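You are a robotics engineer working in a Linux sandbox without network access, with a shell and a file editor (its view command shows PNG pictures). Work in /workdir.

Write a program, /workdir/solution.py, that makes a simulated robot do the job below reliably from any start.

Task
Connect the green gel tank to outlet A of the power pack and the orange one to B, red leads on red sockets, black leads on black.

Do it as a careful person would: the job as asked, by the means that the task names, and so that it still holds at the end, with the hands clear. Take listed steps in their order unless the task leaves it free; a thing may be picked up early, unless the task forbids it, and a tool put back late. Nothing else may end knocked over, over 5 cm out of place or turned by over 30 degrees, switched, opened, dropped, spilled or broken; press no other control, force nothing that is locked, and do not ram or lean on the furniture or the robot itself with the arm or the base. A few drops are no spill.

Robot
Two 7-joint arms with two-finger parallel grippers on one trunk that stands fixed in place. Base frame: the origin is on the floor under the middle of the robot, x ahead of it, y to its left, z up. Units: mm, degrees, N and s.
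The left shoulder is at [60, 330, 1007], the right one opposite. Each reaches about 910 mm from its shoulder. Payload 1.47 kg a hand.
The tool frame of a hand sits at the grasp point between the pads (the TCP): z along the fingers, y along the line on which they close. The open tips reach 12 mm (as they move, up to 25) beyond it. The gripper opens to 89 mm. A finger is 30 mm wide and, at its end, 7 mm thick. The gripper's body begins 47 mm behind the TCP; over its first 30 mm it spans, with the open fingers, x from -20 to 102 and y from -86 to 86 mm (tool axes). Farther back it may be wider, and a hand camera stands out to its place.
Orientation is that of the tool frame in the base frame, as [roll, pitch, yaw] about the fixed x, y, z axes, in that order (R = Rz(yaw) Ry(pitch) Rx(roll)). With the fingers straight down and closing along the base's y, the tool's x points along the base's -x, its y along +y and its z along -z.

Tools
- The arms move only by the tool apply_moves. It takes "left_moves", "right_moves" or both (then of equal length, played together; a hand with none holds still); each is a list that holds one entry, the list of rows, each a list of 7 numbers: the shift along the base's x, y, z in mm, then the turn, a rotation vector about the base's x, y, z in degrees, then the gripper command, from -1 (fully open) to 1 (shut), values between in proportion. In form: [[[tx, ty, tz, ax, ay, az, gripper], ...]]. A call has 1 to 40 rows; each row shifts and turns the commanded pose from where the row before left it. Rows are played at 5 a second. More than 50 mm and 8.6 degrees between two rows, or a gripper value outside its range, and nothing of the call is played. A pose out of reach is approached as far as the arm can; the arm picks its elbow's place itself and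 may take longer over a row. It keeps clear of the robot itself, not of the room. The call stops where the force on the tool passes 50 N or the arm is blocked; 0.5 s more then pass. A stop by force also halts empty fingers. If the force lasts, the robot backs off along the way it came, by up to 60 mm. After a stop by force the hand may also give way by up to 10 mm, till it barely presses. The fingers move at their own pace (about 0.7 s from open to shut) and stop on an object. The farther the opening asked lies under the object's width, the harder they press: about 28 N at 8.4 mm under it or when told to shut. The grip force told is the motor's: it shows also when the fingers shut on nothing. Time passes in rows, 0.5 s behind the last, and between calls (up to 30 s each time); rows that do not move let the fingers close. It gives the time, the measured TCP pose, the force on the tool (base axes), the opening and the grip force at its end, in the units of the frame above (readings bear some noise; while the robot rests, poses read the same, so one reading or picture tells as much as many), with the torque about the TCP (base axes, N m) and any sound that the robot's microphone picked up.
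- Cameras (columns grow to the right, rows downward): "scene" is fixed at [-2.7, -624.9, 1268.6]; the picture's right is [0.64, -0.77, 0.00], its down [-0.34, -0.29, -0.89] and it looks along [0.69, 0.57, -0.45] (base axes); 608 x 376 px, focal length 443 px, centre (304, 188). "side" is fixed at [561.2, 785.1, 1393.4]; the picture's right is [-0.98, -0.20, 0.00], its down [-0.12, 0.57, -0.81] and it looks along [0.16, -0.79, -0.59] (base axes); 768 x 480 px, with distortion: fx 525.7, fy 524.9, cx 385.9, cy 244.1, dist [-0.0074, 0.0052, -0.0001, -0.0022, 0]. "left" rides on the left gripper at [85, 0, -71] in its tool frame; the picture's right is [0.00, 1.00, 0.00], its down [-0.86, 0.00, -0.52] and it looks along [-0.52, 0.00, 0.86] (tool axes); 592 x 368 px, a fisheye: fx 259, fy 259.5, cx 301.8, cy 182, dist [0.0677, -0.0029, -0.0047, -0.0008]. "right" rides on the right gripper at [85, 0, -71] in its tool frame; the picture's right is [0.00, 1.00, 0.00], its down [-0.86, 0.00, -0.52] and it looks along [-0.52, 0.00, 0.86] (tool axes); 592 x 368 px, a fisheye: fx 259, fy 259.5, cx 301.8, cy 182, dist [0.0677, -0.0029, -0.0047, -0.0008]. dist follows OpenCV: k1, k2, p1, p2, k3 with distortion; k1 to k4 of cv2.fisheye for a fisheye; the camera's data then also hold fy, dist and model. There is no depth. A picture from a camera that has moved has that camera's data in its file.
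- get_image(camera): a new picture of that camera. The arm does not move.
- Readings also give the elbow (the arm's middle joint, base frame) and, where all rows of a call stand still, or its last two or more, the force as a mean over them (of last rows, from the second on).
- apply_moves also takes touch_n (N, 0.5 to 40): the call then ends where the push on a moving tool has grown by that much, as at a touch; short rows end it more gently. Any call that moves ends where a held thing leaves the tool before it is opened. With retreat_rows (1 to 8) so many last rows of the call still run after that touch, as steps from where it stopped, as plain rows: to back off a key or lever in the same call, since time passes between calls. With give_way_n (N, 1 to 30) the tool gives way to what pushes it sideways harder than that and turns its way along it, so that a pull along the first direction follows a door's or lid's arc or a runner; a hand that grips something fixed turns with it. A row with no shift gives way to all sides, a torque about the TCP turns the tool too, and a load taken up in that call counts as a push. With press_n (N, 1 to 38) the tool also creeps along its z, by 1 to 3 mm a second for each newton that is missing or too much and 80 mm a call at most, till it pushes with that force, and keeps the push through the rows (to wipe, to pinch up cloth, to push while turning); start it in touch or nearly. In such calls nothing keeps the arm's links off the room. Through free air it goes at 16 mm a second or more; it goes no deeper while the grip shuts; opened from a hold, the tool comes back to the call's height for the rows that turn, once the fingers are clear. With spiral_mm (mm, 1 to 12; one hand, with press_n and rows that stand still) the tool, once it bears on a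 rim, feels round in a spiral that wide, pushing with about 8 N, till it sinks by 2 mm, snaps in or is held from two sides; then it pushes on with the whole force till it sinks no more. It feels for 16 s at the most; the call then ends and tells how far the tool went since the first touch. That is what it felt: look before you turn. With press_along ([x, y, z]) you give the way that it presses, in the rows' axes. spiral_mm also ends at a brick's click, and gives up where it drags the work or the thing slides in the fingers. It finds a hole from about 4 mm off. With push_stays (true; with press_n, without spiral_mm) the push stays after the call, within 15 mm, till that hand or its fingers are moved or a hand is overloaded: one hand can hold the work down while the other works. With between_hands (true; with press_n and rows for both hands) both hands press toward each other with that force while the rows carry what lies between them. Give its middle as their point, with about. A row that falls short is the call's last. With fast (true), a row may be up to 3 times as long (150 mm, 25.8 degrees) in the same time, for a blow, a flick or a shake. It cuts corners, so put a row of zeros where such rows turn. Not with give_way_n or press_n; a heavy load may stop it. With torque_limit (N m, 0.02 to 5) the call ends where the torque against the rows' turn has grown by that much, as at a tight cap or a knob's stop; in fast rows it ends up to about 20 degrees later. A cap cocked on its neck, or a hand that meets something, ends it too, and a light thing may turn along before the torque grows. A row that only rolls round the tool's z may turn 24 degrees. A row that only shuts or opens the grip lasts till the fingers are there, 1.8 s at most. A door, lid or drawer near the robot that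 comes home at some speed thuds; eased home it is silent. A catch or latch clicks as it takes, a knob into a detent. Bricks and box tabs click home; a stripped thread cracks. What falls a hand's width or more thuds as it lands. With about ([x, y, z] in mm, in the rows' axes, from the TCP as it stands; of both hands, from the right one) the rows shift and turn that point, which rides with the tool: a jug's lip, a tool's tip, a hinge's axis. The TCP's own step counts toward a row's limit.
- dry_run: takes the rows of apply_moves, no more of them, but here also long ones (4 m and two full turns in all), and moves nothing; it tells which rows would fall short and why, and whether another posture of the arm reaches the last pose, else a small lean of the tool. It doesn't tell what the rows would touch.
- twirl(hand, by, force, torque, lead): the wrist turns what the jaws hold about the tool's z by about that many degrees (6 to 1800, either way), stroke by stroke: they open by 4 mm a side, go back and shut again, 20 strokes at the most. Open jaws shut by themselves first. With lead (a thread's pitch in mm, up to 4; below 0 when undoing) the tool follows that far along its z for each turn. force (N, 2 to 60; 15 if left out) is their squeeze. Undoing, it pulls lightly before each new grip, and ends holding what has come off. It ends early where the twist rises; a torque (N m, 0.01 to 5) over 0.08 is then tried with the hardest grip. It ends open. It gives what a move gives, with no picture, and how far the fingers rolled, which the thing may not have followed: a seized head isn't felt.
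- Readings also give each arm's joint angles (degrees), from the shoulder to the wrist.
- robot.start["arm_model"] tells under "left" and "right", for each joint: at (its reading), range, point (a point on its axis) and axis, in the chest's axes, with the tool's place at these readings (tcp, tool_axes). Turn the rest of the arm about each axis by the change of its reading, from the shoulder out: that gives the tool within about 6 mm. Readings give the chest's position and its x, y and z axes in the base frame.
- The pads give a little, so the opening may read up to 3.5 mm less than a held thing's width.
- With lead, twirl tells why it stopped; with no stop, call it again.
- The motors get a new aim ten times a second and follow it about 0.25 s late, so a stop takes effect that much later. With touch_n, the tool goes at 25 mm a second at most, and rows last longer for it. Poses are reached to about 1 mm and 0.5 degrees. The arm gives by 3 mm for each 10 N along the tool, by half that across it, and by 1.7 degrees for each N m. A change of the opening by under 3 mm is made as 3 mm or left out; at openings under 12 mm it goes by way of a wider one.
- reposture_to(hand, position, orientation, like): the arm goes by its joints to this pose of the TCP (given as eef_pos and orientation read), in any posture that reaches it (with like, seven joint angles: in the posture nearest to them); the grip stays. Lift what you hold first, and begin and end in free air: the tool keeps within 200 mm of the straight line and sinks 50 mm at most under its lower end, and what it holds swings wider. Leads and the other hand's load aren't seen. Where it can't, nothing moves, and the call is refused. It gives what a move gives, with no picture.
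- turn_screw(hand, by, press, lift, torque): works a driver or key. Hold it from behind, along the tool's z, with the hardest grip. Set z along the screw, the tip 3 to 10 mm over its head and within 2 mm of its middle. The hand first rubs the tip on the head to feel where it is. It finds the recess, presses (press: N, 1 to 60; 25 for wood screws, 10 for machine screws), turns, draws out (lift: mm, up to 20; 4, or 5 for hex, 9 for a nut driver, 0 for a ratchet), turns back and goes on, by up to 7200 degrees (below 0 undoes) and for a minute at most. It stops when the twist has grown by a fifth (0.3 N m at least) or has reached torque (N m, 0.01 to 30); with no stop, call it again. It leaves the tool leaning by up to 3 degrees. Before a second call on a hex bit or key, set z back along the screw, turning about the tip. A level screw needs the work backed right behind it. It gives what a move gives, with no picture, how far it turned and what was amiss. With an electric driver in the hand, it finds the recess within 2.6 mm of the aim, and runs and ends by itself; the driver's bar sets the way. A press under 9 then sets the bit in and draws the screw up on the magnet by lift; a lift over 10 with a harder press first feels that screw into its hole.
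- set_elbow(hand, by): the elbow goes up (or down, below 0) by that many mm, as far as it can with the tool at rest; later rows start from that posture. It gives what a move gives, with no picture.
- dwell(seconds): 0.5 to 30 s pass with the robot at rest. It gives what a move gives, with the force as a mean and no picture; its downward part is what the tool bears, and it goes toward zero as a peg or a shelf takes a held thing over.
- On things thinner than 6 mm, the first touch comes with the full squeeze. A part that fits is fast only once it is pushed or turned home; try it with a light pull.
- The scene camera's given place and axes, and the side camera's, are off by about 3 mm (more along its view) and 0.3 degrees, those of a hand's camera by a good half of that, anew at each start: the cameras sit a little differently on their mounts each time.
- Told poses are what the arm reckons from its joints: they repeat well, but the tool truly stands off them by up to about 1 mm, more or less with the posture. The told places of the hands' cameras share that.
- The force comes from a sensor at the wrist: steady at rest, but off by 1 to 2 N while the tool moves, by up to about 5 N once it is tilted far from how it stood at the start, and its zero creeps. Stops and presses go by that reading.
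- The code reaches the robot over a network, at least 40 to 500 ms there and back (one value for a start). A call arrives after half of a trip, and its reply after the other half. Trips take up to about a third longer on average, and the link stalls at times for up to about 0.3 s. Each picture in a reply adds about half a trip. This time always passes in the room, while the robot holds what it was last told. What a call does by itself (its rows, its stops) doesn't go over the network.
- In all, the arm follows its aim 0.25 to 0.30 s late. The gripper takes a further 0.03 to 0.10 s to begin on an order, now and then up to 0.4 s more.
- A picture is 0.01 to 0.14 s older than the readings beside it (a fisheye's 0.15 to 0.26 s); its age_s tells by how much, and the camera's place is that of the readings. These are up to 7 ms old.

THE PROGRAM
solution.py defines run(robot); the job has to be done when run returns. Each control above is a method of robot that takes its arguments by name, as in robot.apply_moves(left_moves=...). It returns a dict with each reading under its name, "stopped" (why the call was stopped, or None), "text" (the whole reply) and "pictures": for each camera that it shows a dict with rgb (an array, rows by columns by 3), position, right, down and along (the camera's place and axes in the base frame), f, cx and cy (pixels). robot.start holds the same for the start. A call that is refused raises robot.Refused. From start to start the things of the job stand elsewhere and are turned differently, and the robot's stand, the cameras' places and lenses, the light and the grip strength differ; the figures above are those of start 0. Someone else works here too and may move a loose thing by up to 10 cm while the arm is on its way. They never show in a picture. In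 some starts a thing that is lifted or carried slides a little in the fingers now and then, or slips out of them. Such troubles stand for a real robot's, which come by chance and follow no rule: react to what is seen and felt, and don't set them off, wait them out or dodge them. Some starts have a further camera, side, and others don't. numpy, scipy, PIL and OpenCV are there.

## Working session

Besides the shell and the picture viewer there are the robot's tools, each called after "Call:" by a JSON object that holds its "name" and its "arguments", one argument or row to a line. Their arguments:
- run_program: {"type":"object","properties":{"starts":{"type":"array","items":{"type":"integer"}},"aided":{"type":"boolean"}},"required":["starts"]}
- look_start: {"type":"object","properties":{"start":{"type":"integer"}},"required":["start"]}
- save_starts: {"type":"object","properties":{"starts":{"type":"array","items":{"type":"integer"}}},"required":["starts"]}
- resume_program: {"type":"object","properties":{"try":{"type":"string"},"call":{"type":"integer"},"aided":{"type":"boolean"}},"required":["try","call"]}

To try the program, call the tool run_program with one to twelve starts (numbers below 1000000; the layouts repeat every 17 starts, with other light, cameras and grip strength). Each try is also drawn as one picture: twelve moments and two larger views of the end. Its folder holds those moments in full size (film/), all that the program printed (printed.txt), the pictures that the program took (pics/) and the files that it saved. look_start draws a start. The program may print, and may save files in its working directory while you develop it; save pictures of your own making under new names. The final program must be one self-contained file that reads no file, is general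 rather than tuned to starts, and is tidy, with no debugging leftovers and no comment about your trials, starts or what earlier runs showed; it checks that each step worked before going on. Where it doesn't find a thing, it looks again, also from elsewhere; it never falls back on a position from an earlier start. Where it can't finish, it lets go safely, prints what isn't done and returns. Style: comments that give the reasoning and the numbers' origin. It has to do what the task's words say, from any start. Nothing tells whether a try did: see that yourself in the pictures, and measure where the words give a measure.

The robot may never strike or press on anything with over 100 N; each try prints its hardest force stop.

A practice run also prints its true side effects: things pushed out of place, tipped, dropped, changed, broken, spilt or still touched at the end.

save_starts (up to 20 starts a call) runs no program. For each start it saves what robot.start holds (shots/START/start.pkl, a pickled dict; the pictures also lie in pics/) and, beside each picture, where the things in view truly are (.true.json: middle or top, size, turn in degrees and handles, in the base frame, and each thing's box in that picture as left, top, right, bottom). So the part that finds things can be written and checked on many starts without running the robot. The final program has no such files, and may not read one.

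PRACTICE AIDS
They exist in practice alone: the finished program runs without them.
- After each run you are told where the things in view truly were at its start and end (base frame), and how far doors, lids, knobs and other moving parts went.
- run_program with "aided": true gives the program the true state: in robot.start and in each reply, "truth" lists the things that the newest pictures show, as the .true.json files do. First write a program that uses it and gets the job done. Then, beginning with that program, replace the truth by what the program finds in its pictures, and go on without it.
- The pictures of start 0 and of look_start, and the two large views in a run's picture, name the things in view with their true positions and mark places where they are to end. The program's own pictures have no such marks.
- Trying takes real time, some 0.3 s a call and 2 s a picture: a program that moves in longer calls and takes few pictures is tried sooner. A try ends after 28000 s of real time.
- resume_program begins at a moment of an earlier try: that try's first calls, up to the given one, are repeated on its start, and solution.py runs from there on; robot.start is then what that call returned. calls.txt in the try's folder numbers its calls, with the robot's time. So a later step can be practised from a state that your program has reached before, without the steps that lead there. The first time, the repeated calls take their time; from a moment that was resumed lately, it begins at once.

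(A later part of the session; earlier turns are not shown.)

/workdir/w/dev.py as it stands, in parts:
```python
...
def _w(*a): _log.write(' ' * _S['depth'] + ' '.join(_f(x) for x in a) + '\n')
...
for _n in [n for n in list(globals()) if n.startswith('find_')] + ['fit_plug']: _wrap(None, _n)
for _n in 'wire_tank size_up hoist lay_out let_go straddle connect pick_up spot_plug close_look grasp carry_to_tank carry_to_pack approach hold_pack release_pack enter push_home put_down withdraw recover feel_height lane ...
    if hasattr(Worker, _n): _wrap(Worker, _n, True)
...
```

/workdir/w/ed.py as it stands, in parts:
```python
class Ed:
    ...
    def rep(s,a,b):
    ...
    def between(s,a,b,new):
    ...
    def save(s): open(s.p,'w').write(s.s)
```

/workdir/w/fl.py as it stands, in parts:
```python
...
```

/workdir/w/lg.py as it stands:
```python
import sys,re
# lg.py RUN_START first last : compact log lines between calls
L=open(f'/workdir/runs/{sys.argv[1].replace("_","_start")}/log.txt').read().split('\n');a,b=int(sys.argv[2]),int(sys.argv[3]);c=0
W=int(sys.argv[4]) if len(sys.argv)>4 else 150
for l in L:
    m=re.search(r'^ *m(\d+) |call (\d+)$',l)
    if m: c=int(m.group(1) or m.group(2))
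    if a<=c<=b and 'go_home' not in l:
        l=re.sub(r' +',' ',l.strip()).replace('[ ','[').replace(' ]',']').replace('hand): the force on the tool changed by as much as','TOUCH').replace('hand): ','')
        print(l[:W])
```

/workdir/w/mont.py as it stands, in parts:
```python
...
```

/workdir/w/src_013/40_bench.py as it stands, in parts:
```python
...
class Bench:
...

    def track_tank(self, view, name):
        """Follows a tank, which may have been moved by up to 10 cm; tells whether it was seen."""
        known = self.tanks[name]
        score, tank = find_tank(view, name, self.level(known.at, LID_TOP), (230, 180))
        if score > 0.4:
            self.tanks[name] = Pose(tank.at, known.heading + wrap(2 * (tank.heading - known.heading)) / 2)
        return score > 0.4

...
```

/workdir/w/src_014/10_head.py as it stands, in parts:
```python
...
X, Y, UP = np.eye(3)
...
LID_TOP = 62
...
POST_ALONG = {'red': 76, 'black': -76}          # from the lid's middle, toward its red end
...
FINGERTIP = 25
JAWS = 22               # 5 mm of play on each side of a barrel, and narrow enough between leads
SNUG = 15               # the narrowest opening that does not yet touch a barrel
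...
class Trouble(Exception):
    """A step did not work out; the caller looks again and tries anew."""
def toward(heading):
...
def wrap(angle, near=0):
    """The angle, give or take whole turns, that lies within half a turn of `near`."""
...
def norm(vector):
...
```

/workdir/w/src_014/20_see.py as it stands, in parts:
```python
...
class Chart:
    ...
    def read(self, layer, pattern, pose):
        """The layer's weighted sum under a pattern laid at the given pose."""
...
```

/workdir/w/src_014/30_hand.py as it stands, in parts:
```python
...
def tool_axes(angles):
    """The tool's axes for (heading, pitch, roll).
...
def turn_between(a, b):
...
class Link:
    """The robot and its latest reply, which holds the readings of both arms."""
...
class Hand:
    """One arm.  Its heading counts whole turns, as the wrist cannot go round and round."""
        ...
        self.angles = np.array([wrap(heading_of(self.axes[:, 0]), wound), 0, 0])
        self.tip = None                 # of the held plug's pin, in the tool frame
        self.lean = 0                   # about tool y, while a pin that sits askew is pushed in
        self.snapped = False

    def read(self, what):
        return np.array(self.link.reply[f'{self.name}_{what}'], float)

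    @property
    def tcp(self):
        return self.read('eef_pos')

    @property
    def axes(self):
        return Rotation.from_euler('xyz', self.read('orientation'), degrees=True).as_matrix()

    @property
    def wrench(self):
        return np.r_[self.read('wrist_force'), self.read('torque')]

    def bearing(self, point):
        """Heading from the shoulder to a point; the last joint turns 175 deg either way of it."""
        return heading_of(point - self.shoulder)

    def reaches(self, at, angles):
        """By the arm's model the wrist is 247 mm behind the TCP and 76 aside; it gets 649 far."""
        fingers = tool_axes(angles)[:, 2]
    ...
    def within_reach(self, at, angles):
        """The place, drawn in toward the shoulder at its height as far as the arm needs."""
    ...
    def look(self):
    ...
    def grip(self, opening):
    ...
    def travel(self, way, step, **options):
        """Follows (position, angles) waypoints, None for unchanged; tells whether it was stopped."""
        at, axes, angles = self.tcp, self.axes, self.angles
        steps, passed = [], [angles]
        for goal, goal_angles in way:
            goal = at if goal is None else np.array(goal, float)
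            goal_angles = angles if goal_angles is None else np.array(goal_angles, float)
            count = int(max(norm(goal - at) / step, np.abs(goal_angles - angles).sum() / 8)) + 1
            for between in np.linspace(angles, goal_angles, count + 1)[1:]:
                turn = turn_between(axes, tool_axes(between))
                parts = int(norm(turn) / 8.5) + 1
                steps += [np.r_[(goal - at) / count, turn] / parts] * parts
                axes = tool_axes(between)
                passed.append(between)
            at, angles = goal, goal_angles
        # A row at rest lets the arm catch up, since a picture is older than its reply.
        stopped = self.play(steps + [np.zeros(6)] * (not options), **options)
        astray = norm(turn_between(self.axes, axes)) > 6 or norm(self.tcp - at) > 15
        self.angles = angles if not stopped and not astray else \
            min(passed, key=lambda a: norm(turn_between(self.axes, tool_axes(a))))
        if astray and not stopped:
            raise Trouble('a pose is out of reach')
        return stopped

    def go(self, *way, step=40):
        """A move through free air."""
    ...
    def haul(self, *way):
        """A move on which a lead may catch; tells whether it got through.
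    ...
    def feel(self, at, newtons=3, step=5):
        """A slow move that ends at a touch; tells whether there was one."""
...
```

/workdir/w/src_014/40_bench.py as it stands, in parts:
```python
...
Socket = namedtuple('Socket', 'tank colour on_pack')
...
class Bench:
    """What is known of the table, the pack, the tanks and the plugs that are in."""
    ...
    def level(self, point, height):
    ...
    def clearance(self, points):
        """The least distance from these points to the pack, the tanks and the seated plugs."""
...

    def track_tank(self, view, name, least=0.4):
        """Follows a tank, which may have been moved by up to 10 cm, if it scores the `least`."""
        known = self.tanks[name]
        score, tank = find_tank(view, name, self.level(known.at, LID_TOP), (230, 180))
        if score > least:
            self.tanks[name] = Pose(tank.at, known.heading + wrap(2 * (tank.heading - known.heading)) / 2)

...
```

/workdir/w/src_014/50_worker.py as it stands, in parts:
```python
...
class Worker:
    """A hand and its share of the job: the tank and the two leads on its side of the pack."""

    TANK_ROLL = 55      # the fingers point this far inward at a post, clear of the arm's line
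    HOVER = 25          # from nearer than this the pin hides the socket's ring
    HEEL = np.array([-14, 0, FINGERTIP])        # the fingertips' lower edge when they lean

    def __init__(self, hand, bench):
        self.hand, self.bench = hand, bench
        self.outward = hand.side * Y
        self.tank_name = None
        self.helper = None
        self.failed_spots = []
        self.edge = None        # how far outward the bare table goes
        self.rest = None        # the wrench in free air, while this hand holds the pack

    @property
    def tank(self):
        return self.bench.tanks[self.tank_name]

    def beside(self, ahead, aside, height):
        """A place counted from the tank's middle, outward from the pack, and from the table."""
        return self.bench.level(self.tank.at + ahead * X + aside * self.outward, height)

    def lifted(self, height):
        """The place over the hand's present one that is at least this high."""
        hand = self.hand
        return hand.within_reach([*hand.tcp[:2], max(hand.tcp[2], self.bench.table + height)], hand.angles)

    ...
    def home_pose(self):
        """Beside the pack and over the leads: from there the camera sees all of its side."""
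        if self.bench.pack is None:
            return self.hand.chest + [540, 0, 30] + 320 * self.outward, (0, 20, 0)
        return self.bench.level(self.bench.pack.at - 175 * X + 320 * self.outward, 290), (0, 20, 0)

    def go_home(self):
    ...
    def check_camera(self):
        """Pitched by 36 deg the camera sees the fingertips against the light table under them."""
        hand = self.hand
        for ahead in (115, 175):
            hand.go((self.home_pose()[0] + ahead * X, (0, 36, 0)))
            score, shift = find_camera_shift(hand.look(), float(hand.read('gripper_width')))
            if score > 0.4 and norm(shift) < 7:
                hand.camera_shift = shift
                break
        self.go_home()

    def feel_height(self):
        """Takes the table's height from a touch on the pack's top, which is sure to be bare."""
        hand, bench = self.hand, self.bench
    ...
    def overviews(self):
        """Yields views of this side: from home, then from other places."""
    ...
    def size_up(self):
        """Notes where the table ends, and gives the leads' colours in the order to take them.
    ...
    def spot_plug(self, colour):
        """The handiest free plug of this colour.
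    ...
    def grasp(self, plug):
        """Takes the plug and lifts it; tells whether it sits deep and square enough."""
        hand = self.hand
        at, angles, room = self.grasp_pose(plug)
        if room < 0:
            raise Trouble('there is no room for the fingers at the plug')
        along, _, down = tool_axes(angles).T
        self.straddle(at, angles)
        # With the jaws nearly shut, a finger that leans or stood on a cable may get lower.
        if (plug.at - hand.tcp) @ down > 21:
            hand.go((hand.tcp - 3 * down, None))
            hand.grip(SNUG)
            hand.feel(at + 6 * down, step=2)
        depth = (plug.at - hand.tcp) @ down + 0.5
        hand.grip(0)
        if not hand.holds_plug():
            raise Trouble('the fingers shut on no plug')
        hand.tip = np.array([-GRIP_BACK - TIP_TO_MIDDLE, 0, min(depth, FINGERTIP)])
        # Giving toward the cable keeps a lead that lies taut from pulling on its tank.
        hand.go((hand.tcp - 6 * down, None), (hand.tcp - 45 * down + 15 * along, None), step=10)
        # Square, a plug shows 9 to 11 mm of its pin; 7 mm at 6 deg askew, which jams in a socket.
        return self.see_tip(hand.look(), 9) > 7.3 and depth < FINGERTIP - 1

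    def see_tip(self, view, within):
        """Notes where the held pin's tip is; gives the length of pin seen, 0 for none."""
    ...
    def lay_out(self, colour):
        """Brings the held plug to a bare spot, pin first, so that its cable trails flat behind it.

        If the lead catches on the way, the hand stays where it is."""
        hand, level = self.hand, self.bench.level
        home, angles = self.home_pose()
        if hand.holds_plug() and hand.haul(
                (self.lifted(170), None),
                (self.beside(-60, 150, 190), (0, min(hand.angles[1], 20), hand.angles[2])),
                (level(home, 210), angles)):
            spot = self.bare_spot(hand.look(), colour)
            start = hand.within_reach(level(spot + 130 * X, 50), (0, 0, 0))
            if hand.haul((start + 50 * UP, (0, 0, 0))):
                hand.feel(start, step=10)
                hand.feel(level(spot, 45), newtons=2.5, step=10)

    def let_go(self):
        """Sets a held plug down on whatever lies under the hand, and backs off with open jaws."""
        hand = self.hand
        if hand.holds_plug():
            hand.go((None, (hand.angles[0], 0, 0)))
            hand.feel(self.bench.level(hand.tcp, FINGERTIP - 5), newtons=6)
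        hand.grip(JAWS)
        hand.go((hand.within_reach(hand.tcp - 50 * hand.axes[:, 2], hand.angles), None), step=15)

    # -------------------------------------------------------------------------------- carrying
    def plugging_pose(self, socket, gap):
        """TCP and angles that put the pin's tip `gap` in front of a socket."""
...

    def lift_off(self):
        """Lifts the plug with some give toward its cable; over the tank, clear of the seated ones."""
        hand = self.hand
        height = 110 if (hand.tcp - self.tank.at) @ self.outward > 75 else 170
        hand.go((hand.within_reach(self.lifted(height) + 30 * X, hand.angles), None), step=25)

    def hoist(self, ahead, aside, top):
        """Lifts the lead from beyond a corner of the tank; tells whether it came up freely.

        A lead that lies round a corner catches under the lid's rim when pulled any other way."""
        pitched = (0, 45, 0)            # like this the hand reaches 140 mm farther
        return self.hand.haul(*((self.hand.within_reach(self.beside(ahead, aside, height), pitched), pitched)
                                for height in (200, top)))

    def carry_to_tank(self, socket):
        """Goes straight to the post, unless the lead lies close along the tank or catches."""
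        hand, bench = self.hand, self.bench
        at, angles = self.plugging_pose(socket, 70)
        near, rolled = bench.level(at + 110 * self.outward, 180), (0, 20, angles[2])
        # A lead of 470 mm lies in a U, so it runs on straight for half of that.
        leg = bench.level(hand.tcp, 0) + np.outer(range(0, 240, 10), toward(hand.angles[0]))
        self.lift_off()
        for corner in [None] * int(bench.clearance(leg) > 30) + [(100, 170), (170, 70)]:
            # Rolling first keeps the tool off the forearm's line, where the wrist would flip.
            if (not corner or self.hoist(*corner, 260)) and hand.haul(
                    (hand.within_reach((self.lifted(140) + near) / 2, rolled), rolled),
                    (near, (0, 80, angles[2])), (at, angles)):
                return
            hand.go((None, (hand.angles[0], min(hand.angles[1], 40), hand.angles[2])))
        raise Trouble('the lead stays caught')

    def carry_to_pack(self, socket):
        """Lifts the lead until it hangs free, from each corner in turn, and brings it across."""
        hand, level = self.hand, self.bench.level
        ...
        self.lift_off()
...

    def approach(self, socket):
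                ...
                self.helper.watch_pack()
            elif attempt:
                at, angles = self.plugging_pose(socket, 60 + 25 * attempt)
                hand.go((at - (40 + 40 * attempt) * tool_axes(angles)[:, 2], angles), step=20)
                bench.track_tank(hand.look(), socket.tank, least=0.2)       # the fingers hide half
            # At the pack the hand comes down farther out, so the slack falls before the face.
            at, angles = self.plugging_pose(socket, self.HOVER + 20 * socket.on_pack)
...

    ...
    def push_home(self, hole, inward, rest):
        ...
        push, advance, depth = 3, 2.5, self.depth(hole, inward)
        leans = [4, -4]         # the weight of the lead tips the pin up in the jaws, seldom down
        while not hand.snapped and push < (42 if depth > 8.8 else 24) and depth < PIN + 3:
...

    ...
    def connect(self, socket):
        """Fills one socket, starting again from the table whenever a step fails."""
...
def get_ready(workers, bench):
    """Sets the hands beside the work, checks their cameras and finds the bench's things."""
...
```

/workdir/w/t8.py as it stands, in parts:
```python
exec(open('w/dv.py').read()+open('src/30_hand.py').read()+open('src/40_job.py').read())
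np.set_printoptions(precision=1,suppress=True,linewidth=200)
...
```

```bash
cd /workdir && f(){ echo "== $*"; python3 w/lg.py $1 $2 $3 200 | grep "^m\|^v\|fit_plug\|find_tip\|held\|straddle\|!!" | sed -E 's/ J \[[^]]*\]//; s/ t[0-9]+ [0-9]+ / /; s/\([rb] \[[^]]* (780|83[0-9])\] [^)]*\) ?//g; s/= fit_plug \((v[0-9]+ v[0-9]+)\).*->/fit \1/' | cut -c1-170; }; f 014_770942 274 288; f 014_828123 128 168; f 014_286281 360 369;  f 014_887629 338 351
```

```text
== 014_770942 274 288
m275 r [640.8 -484.1 842.2] F [0. 0.2 0.] w 22.1
v39 right (b [659 -354 746] -87 90) (r [556 -362 746] -86 90) (r [560 -407 746] -86 90)
fit v38 v39 None
m277 r [638.7 -449.3 841.7] F [0. 0.1 0.1] w 22.1
v40 right (b [659 -354 746] -87 90) (r [556 -362 746] -86 90) (r [560 -407 746] -86 90)
fit v38 v40 ([654.2 -353.4 733.5] 1.31 black 0.71 0.15 -36.93)
m279 r [627.9 -223.8 872.2] F [-0.2 -0.1 0.] w 22.1
v41 right (b [659 -354 746] -87 90) (r [556 -362 746] -86 90) (r [560 -407 746]
fit v38 v41 ([658.7 -352.7 745.1] 3.46 black 0.71 0.15 -0.43)
> straddle right [665.7 -352.3 765.7] (3.46 0 0) call 280
m281 r [666. -353. 840.4] F [0.2 0.2 0.] w 22.1
m282 r [665.5 -351.5 795.5] F [0. 0. 0.1] w 22.1
m283 r [666.1 -352.4 780.4] F [0. 0.1 0.1] w 22.1
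m284 r [666.4 -352.3 769.4] F [0.1 0.1 0.7] w 22.1 TOUCH
m285 r [666.4 -352.5 772.6] F [0. 0.3 0.2] w 22.1
m286 r [666.7 -352.5 773.5] F [0.1 0.9 2.4] w 15.2
m287 r [666.3 -352.3 773.6] F [-0.6 0.5 1.4] w 15.2 TOUCH
m288 r [666.6 -352.9 775.7] F [0. 0.7 3.9] w 0.0
!! grasp Trouble('the fingers shut on no plug') at 288
== 014_828123 128 168
m129 l [640.8 418.2 841.4] F [0.1 -0.1 0.] w 22.0
v23 left (b [682 291 747] -65 83) (b [668 269 752] 126 68)
fit v22 v23 ([683.2 292.1 742.6] -151.58 black 0.95 0.23 -2.25)
> straddle left [676.6 288.5 764.7] (-151.58 0 0) call 130
m131 l [676.8 287.4 839.6] F [0.2 0.1 0.2] w 22.0
m132 l [676. 289.4 794.9] F [0.4 0. -0.1] w 22.0
m133 l [677.3 288.5 779.5] F [-0.2 -0.3 1.9] w 22.0
m134 l [677. 288.1 778.6] F [0.2 0.1 1.1] w 22.0 TOUCH
m135 l [676.5 288.8 794.4] F [0. -0.2 0.1] w 22.0
m136 l [645.4 271.9 795.1] F [-0.2 0.2 0.1] w 22.0
m137 l [646.2 271.9 778.2] F [0.5 -0.1 0.4] w 22.0
m138 l [646. 271.9 765.7] F [-0.2 0.3 0.8] w 22.0 TOUCH
m139 l [645.8 271.8 767.8] F [0. 0.1 0.1] w 22.0
m140 l [677.1 288.4 767.7] F [-0.3 0. 0.4] w 22.3
m141 l [677.1 288. 765.6] F [-0.6 0.2 0.7] w 22.3 TOUCH
m142 l [677.1 287.9 765.7] F [0.1 0.2 0.4] w 22.3
!! grasp Trouble('the fingers shut on no plug') at 142
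m143 l [677.8 288.8 766.] F [-0.1 0. 0.6] w 23.2
m144 l [676.7 288.8 816.] F [0.2 0. -0.5] w 22.3
m145 l [551.7 307.7 1029.1] F [0.2 0.4 -0.6] w 22.0 thud, thud
v24 left (b [612 352 747] -8 84) (b [630 338 749] -178 75)
m147 l [614.6 375.5 860.7] F [0.3 0.1 0.1] w 22.0
v25 left (b [612 352 747] -8 84) (b [630 338 749] -178 75)
m149 l [483.7 390.9 840.9] F [0.1 -0.1 0.] w 22.0
v26 left (b [612 352 747] -8 84) (b [630 338 749] -178 75)
fit v25 v26 ([611.3 354. 744.1] -95.26 black 0.75 0.17 0.71)
> straddle left [610.6 347. 764.7] (-95.26 0 0) call 150
m151 l [610.9 346. 839.] F [0.3 0.3 0.] w 22.0
m152 l [610.6 347.2 795.8] F [0.2 -0.1 0.] w 22.0
m153 l [610.4 346.9 778.] F [0.2 0. 0.5] w 22.0
m154 l [611.5 347.5 776.6] F [-0.1 0.2 0.8] w 22.0 TOUCH
m155 l [609.5 346.8 794.5] F [0.6 0.1 -0.1] w 22.0
m156 l [607.5 312.4 794.4] F [0.2 0.3 0.3] w 22.0
m157 l [607.6 311.3 779.1] F [0.2 -0.4 0.4] w 22.0
m158 l [608. 312. 776.6] F [0.1 -0.1 0.8] w 22.0 TOUCH
m159 l [606.6 311.9 794.8] F [0.4 0. 0.1] w 22.0
m160 l [614.2 382.4 794.4] F [0.2 0.6 0.2] w 22.0
m161 l [614. 381.7 778.9] F [0. 0.1 0.3] w 22.0
m162 l [614.3 381.6 765.8] F [0.4 0.1 0.2] w 22.0 TOUCH
m163 l [613.9 381.7 767.8] F [0.5 0. -0.1] w 22.0
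m164 l [610.1 346.8 767.8] F [0.1 0. 0.] w 22.0
m165 l [611.2 347.2 765.7] F [-0.1 0. 0.7] w 22.0 TOUCH
m166 l [611.1 347.2 765.7] F [0.3 0.2 0.1] w 11.2
m167 l [608.3 331.9 810.3] F [0.3 0.4 -0.3] w 11.2
v27 left (b [609 334 791] -7 85) (b [636 321 756] -153 59)
held truth centre in tool [-1.7 -1. 19.] tilt 85
= find_tip v27 [-35.5 0. 20.5] 9 -> (0.14 [-29.9 -0. 20.5] 7.00)
!! pick_up Trouble('the plug sits badly in the fingers') at 168
== 014_286281 360 369
m361 r [541.1 -594.2 841.7] F [-0.1 -0.6 0.] w 22.1
v52 right (r [661 -536 748] 15 83) 
fit v51 v52 ([661.4 -537.3 746.8] 105.14 red 0.96 0.00 4.53)
> straddle right [660.1 -532.3 766.5] (105.14 4.53 0) call 362
m363 r [661.8 -537.5 841.] F [-0.3 -0.6 0.] w 22.1
m364 r [661.1 -535.3 795.9] F [-0.3 -0.6 -0.1] w 22.1
m365 r [659.8 -533. 780.7] F [-0.1 -0.6 0.1] w 22.1
m366 r [660.8 -532.4 766.1] F [-0.4 -0.6 0.7] w 22.1 TOUCH
m367 r [660.7 -532.4 766.1] F [-0.1 -0.5 0.1] w 11.6
m368 r [657.3 -521.1 811.9] F [-0.1 -0.6 -0.3] w 11.6
v53 right (r [658 -525 793] 15 83) 
held truth centre in tool [-5.6 -0.4 18.5] tilt 83
= find_tip v53 [-35.5 0. 18.8] 9 -> (0.16 [-33.3 -0.2 18.8] 7.25)
!! pick_up Trouble('the plug sits badly in the fingers') at 369
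== 014_887629 338 351
m338 r [662.9 -311.8 861.2] F [-0.2 -0.2 -0.1] w 22.4
v52 right (b [680 -295 748] 150 82) (r [569 -405 746] -68 90) (r [586 -447 746] -68 90)
m340 r [751.1 -407.1 841.1] F [0. -0.1 -0.2] w 22.4
v53 right (b [680 -295 748] 150 82) (r [569 -405 746] -68 90) (r [586 -447 746] -68 90)
fit v52 v53 ([677.8 -296.7 740.9] 43.68 black 0.98 0.01 -0.94)
> straddle right [689.2 -297. 768.2] (43.68 0 20) call 341
m342 r [707.2 -315. 838.7] F [-0.2 -0.4 -0.1] w 22.4
m343 r [695.8 -304.7 795.9] F [-0.3 -0.4 -0.1] w 22.4
m344 r [692.3 -299.8 781.8] F [0. -0.2 0.1] w 22.4
m345 r [690. -297.3 768.7] F [-0.3 -0.4 0.] w 22.4 TOUCH
m346 r [690.7 -298.4 772.] F [-0.1 -0.1 -0.1] w 22.4
m347 r [690.7 -298.3 772.1] F [-0.1 -0.1 -0.2] w 15.6
m348 r [689.8 -297.1 767.6] F [-0.4 -0.3 0.7] w 15.2 TOUCH
m349 r [689.8 -297.1 767.4] F [-0.3 -0.1 0.1] w 11.6
m350 r [710.7 -297.8 809.7] F [-0.3 -0.3 -0.8] w 11.2
v54 right (b [702 -297 790] 139 83) (r [569 -405 746] -68 90) (r [586 -447 746] -68 90)
held truth centre in tool [-5.5 -0.4 20.6] tilt 83
= find_tip v54 [-35.5 0. 24.] 9 -> (0.12 [-31.5 -0.2 24.] 6.25)
!! pick_up Trouble('the plug sits badly in the fingers') at 351
```

```bash
cd /workdir && python3 - <<'EOF'
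import re,glob,numpy as np
def vec(s): return np.array([float(x) for x in s.split()])
for r in sorted(glob.glob('runs/014_*')):
    L=open(r+'/log.txt').read().split('\n');tipx=0;ln=0;tilt=''
    for i,l in enumerate(L):
        m=re.search(r'find_tip .* -> \((\S+) \[(.*?)\] (\S+)\)',l)
        if m and float(m[1])>0.085: tipx=vec(m[2])[0]; ln=m[3]
        m=re.search(r'held truth.*tilt (\S+)',l)
        if m: tilt=m[1]
        if '> push_home' in l:
            a=re.findall(r'\[([^\]]*)\]',l);hole=vec(a[0]);inw=vec(a[1]);inw/=np.linalg.norm(inw);rest=vec(a[2])[:3];seq=[]
            for m in L[i+1:]:
                if '< push' in m or '!!' in m: break
                b=re.findall(r'\[([^\]]*)\]',m)
                if ' m' in m: seq.append('%.1f/%.0f%s%s'%((vec(b[0])-hole)@inw-tipx,(rest-vec(b[1]))@inw,'L'+re.search(r'lean(\S+)',m)[1] if 'lean' in m else '','S' if 'snap' in m else ''))
            if any('L' in s for s in seq) or not any('S' in s for s in seq): print(r[14:],'T' if abs(inw[2])>.5 else 'P','len',ln,'tilt',tilt,' '.join(seq))
EOF
python3 w/push2.py $(ls runs | grep ^014 | sed 's/_start/_/') | grep snap; python3 w/lg.py 014_728140 134 142 150 | grep -i "held\|find_tip"; python3 w/lg.py 014_728140 104 107 150 | grep -i "held\|find_tip"
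```

```text
401136 P len 7.75 tilt 85 4.9/7 5.4/7 6.8/8 7.3/18 9.0/2L4 9.0/9L4 9.1/13L4 8.4/-2L-4 8.6/9L-4 8.5/9L-4 8.6/12L-4 8.6/15L-4 9.3/20L-4 10.1/21L-4 13.9/16L-4S 14.0/-2L-4 13.9/-1L-4
728140 P len 10.25 tilt 88 7.6/6 7.4/6 7.8/12 9.3/4L4 9.4/8L4 9.4/13L4 7.7/-0L-4 8.0/8L-4 8.0/10L-4 7.8/11L-4 7.9/15L-4 12.6/12L-4S 12.7/-3L-4 12.7/-2L-4
826025 P len 12.50 tilt 94 5.0/9 5.1/7 5.7/10 8.9/-1L4 10.6/6L4 10.7/6L4 12.0/11L4 12.4/15L4 12.4/16L4 13.0/20L4 17.3/15L4S 17.3/-3L4 17.3/2L4
T snap depth [14.4 14.7 15.7 16.2 16.4] peak [ 7.  10.  14.8 20.1 27.6]
P snap depth [12.6 14.6 15.7 16.2 18.9] peak [ 7.5  9.5 15.9 22.3 31.8]
m141 l t344 5 [586.7 7.4 805.5] F [-0.2 0.3 0.] w 0.0 J [169 -61 -116 86 -57 70 -120] stopped in row 5 (left the held thing left the tool; the command
!! approach Trouble('the left arm was stopped: stopped in row 5 (left the held thing left the tool; the commanded pose is now the measured one') at 14
held truth centre in tool [-10.3 0.2 21.3] tilt 82
= find_tip v22 [-35.5 0. 21.9] 9 -> (0.15 [-40.7 -0.1 21.9] 10.50)
```

```bash
cd /workdir && python3 w/vm.py 2 1.0 014_728140:24,25,29,33 ; python3 w/fl.py 014_728140 144 204 | grep -o "^>[a-z_]*\|v[0-9]* r [^b]*\|!![a-z ]*" | tr '\n' ' ' | cut -c1-1200
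```

```text
>pick_up >spot_plug >close_look v25 r [611 -15 747] 143 84  v26 r [611 -15 747] 143 84  >grasp >straddle !!the fingers shut on no plug  >recover >lay_out >let_go >pick_up >spot_plug >close_look v30 r [623 -38 747] 120 84  !!the plug is not where it was s  >recover >lay_out >let_go >pick_up >spot_plug v34 r [623 -38 747] 120 84  >close_look v35 r [623 -38 747] 120 84  v36 r [623 -38 747] 120 84  >grasp >straddle v37 r [598 -33 788] 114 86  !!the plug sits badly in the fin  >recover >lay_out v38 r [564 299 924] -111 66  >let_go >connect >pick_up >spot_plug v39 r [607 329 746] -88 88  
```

View /workdir/w/m.png

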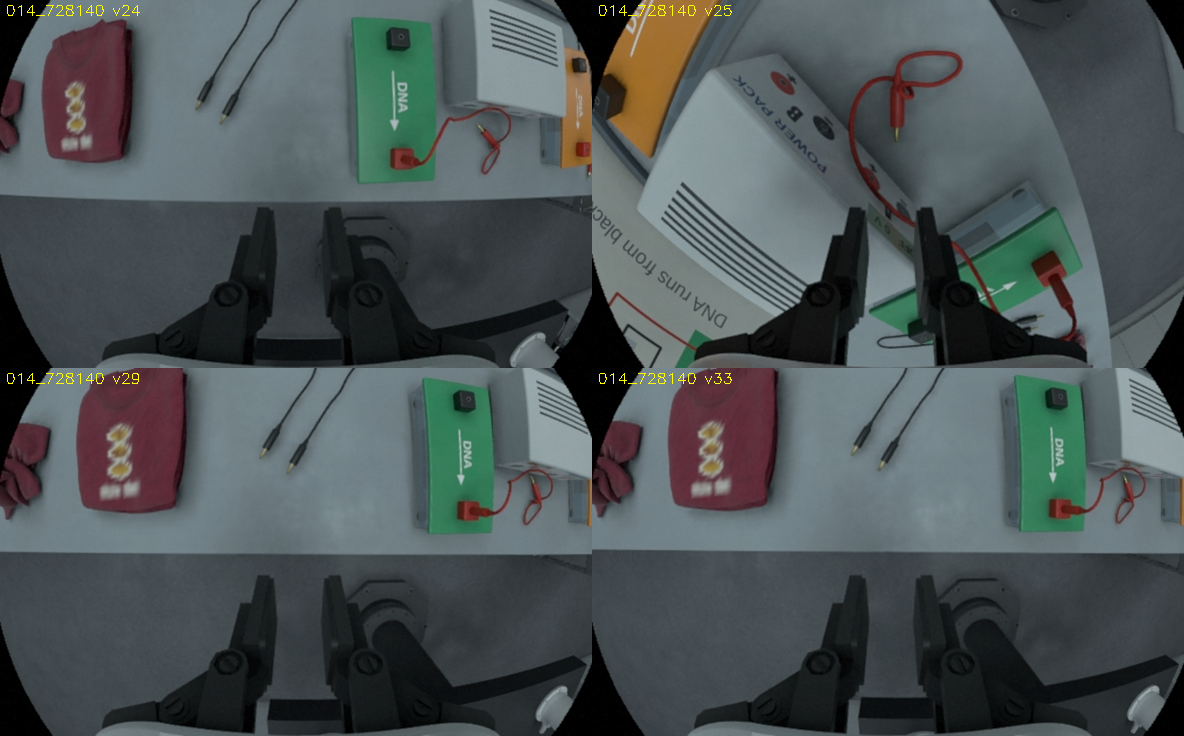

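```bash
cd /workdir
cat > /tmp/e3.py <<'EOF'
import sys; sys.path.insert(0,'/workdir/w')
from ed import Ed
e=Ed('30_hand.py')
e.between("        at, axes, angles = self.tcp, self.axes, self.angles\n","        # A row at rest lets",'''        poses = [(self.tcp, self.angles)]
        for goal, goal_angles in way:
            at, angles = poses[-1]
            goal = at if goal is None else np.array(goal, float)
            goal_angles = angles if goal_angles is None else np.array(goal_angles, float)
            count = int(max(norm(goal - at) / step, np.abs(goal_angles - angles).sum() / 8)) + 1
            for pose in zip(np.linspace(at, goal, count + 1)[1:-1],
                            np.linspace(angles, goal_angles, count + 1)[1:-1]):
                # A turn on the way may carry the wrist out of reach.
                poses.append((self.within_reach(*pose) if norm(goal_angles - angles) else pose[0], pose[1]))
            poses.append((goal, goal_angles))
        steps, at, axes = [], self.tcp, self.axes
        for goal, angles in poses[1:]:
            change = np.r_[goal - at, turn_between(axes, tool_axes(angles))]
            parts = int(max(norm(change[:3]) / 49, norm(change[3:]) / 8.5)) + 1
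            steps += [change / parts] * parts
            at, axes = goal, tool_axes(angles)
''')
e.rep("""            min(passed, key=lambda a: norm(turn_between(self.axes, tool_axes(a))))""","""            min(poses, key=lambda pose: norm(turn_between(self.axes, tool_axes(pose[1]))))[1]""")
e.save()

e=Ed('50_worker.py')
e.rep("""        self.rest = None        # the wrench in free air, while this hand holds the pack
""","""        self.rest = None        # the wrench in free air, while this hand holds the pack
        self.idle = None        # the force reading of the empty hand at home
        self.tank_shifted = False
""")
e.rep("""    HOVER = 25 ""","""    WATCHING = (0, 20, 0)       # pitched like this, the camera looks nearly straight down
    HOVER = 25 """)
e.between("    def beside(self","    def lifted(",'''    @property
    def lengthwise(self):
        """The heading of the tank's far end."""
        return wrap(2 * self.tank.heading) / 2

    def beside(self, ahead, aside, height):
        """A place counted from the tank's middle: along it, outward from it, up from the table."""
        return self.bench.level(self.tank.at + ahead * toward(self.lengthwise)
                                + aside * toward(self.lengthwise + 90 * self.hand.side), height)

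''')
e.rep("320 * self.outward, (0, 20, 0)\n","320 * self.outward, self.WATCHING\n")
e.rep("320 * self.outward, 290), (0, 20, 0)\n","320 * self.outward, 290), self.WATCHING\n")
e.rep("""        self.go_home()
        home, angles = self.home_pose()
        for ahead, aside in ((0, 0)""","""        self.go_home()
        self.idle = self.hand.wrench[:3]
        home, angles = self.home_pose()
        for ahead, aside in ((0, 0)""")
e.rep("""            hand.go((hand.tcp - 3 * down, None))
            hand.grip(SNUG)""","""            hand.go((hand.tcp - 1.5 * down, None))
            hand.grip(SNUG)""")
e.rep("""        depth = (plug.at - hand.tcp) @ down + 0.5
        hand.grip(0)
""","""        depth = (plug.at - hand.tcp) @ down + 0.5
        if depth > FINGERTIP + 1:
            raise Trouble('the fingertips stand too high for the plug')
        hand.grip(0)
""")
e.rep("""        hand.go((hand.tcp - 6 * down, None), (hand.tcp - 45 * down + 15 * along, None), step=10)
        # Square, a plug shows 9 to 11 mm of its pin; 7 mm at 6 deg askew, which jams in a socket.
        return self.see_tip(hand.look(), 9) > 7.3 and depth < FINGERTIP - 1
""","""        hand.go((hand.tcp - 6 * down, None),
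                (hand.within_reach(hand.tcp - 40 * down + 15 * along, angles), None), step=10)
        # Square, a plug shows 9 to 11 mm of its pin; 6 mm at 8 deg askew, which a lean still cures.
        return self.see_tip(hand.look(), 9) > 5.7 and depth < FINGERTIP - 0.5
""")
e.rep("""        hand.grip(JAWS)
        hand.go((hand.within_reach(hand.tcp - 50 * hand.axes[:, 2], hand.angles), None), step=15)
""","""        if hand.opening == 0:
            hand.grip(max(JAWS, hand.read('gripper_width') + 10))
        hand.go((hand.within_reach(hand.tcp - 50 * hand.axes[:, 2], hand.angles), None), step=15)
        hand.opening = JAWS
""")
e.between("    def lift_off(self):","    def hoist(",'''    def draw_out(self):
        """Draws the lead out from under the tank's far corner; tells whether it came free.

        A tank that stands on a cable turns freely about its opposite foot, so the pull goes along
        that diagonal.  Up to 3.5 N free a pinched cable; one that lies round the foot would lift
        the tank at 5 N, and then the plug goes back to where it lay."""
        hand = self.hand
        way = [(hand.tcp, hand.angles)]
        for ahead, aside, height in ((0, 85, 60), (60, 82, 85), (110, 80, 110), (165, 92, 150), (165, 92, 215)):
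            start, goal = way[-1][0], hand.within_reach(self.beside(ahead, aside, height), self.WATCHING)
            for point in np.linspace(start, goal, int(norm(goal - start) / 15) + 2)[1:] if len(way) > 1 else [goal]:
                hand.go((point, self.WATCHING), step=8)
                if norm(hand.wrench[:3] - self.idle) > 4.3:
                    hand.go(*way[::-1], step=12)
                    return False
            way.append((goal, self.WATCHING))
        return True

    def shift_tank(self):
        """Lifts the tank's far end by its post and sets it down 28 mm nearer, off a lead."""
        hand, bench = self.hand, self.bench
        self.tank_shifted = True
        next(self.overviews())
        angles = (self.lengthwise, 35, 0)       # clear of a plug that is in the post
        at = self.beside(POST_ALONG['red'] - 10, 0, LID_TOP) - tool_axes(angles) @ self.HEEL
        hand.opening = 44
        hand.go((at + 110 * UP - 50 * X, angles), (at + 35 * UP - 25 * X, None), (at + 25 * UP, None), step=20)
        hand.feel(at - 6 * UP, step=2)
        if abs(hand.tcp[2] - at[2]) < 6:
            hand.go((hand.tcp + 2 * UP, None))
            hand.grip(0)
            if 21 < hand.read('gripper_width') < 31:       # a post is 26 mm wide
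                low, shift = hand.tcp, -28 * toward(self.lengthwise)
                # The arm gives 5 mm under the load; the feet have to clear a 4 mm cable.
                for point in (low + 14 * UP, low + 14 * UP + shift, low + shift):
                    hand.feel(point, newtons=12, step=3)
            hand.grip(44)
        hand.go((hand.tcp - 70 * hand.axes[:, 2], None), step=15)
        hand.opening = JAWS

    def lift_off(self):
        """Lifts the plug with some give toward its cable, and frees a lead that runs to the tank."""
        hand, bench = self.hand, self.bench
        abreast = (hand.tcp - self.tank.at) @ self.outward > 75
        # A lead of 470 mm lies in a U, so it runs on straight for half of that.
        leg = bench.level(hand.tcp, 0) + np.outer(range(0, 240, 10), toward(hand.angles[0]))
        if not (abreast and abs(hand.angles[0]) < 45 and bench.clearance(leg) < 20):
            # Elsewhere than abreast of the tank it goes high enough to clear the seated plugs.
            hand.haul((hand.within_reach(self.lifted(110 if abreast else 170) + 30 * X, hand.angles), None))
        elif not self.draw_out():
            self.let_go()
            if not self.tank_shifted:
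                self.shift_tank()
            raise Trouble('the tank stood on the lead')

''')
e.between("    def carry_to_tank(self","    def carry_to_pack(",'''    def level_out(self):
        """Pitches down before any roll is undone, or the wrist would flip on the forearm's line."""
        heading, pitch, roll = self.hand.angles
        return heading, min(pitch, 20), roll

    def come_over(self, socket):
        """Takes a fresh look at the tank from beside it and goes over the post; False if caught."""
        hand, roll = self.hand, -self.TANK_ROLL * self.hand.side

        def near(angles):
            at = self.plugging_pose(socket, 70)[0] + 110 * self.outward
            return hand.within_reach(self.bench.level(at, 180), angles), angles

        if hand.angles[1] > 50 and not hand.haul(near(hand.angles), near(self.level_out())) \\
                or not hand.haul(near(self.WATCHING)):
            return False
        self.bench.track_tank(hand.look(), socket.tank)
        return hand.haul(near((0, 20, roll)), near((0, 80, roll)), self.plugging_pose(socket, 70))

    def carry_to_tank(self, socket):
        self.lift_off()
        for corner in (None, (170, 85), (100, 170)):
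            if (not corner or self.hoist(*corner, 260)) and self.come_over(socket):
                return
            self.hand.go((None, self.level_out()))
        raise Trouble('the lead stays caught')

''')
e.rep("""            elif attempt:
                at, angles = self.plugging_pose(socket, 60 + 25 * attempt)
                hand.go((at - (40 + 40 * attempt) * tool_axes(angles)[:, 2], angles), step=20)
                bench.track_tank(hand.look(), socket.tank, least=0.2)       # the fingers hide half
""","""            elif attempt and not self.come_over(socket):
                break
""")
e.rep("(self.beside(-60, 150, 190), (0, min(hand.angles[1], 20), hand.angles[2])),","(self.beside(-60, 150, 190), (0, *self.level_out()[1:])),")
e.rep("leans = [4, -4]         # the weight of the lead tips the pin up in the jaws, seldom down","leans = [4, -4, -8]     # by more than 4 deg forward the fingers would meet the pack")
e.save()
e=Ed('40_bench.py')
e.rep('''    def track_tank(self, view, name, least=0.4):
        """Follows a tank, which may have been moved by up to 10 cm, if it scores the `least`."""''','''    def track_tank(self, view, name):
        """Follows a tank, which may have been moved by up to 10 cm, if enough of it is seen."""''')
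e.rep("if score > least:","if score > 0.4:")
e.save()
s=open('/workdir/w/dev.py').read()
s=s.replace("'wire_tank size_up hoist","'wire_tank size_up draw_out shift_tank come_over hoist")
open('/workdir/w/dev.py','w').write(s)
EOF
python3 /tmp/e3.py && cat > w/x2.py <<'EOF'

def _run(robot):
    link, bench = Link(robot), Bench()
    W = [Worker(Hand(link, name), bench) for name in ('left', 'right')]
    W[0].helper, W[1].helper = W[::-1]
    get_ready(W, bench)
    for w in W:
        colour = w.size_up()[0]
        plug = w.spot_plug(colour)
        leg = bench.level(plug.at, 0) + np.outer(range(0, 240, 10), toward(plug.heading))
        _w('leg', bench.clearance(leg))
        if bench.clearance(leg) < 8:
            for on_pack in (False, True):
                w.connect(Socket(w.tank_name, colour, on_pack))
            next(w.overviews())
    print(sorted(map(tuple, bench.seated)))
EOF
./mk.sh w/x2.py
```

```text
1490 solution.py
```

```bash
cd /workdir && ls && wc -l src/*.py solution.py && cat mk.sh && cat w/x2.py
```

```text
mk.sh
pics
runs
shots
solution.py
src
start0
w
    70 src/10_head.py
   292 src/20_see.py
   216 src/30_hand.py
   122 src/40_bench.py
   677 src/50_worker.py
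  1490 solution.py
  2867 total
#!/bin/bash
# mk.sh = dev build with logging; mk.sh final = clean build
cd /workdir
if [ "$1" = final ]; then cat src/*.py > solution.py; else cat src/*.py w/dev.py $1 > solution.py; fi
python3 -c "import ast;ast.parse(open('solution.py').read())" && (python3 -m pyflakes solution.py 2>/dev/null; wc -l solution.py)

def _run(robot):
    link, bench = Link(robot), Bench()
    W = [Worker(Hand(link, name), bench) for name in ('left', 'right')]
    W[0].helper, W[1].helper = W[::-1]
    get_ready(W, bench)
    for w in W:
        colour = w.size_up()[0]
        plug = w.spot_plug(colour)
        leg = bench.level(plug.at, 0) + np.outer(range(0, 240, 10), toward(plug.heading))
        _w('leg', bench.clearance(leg))
        if bench.clearance(leg) < 8:
            for on_pack in (False, True):
                w.connect(Socket(w.tank_name, colour, on_pack))
            next(w.overviews())
    print(sorted(map(tuple, bench.seated)))
```

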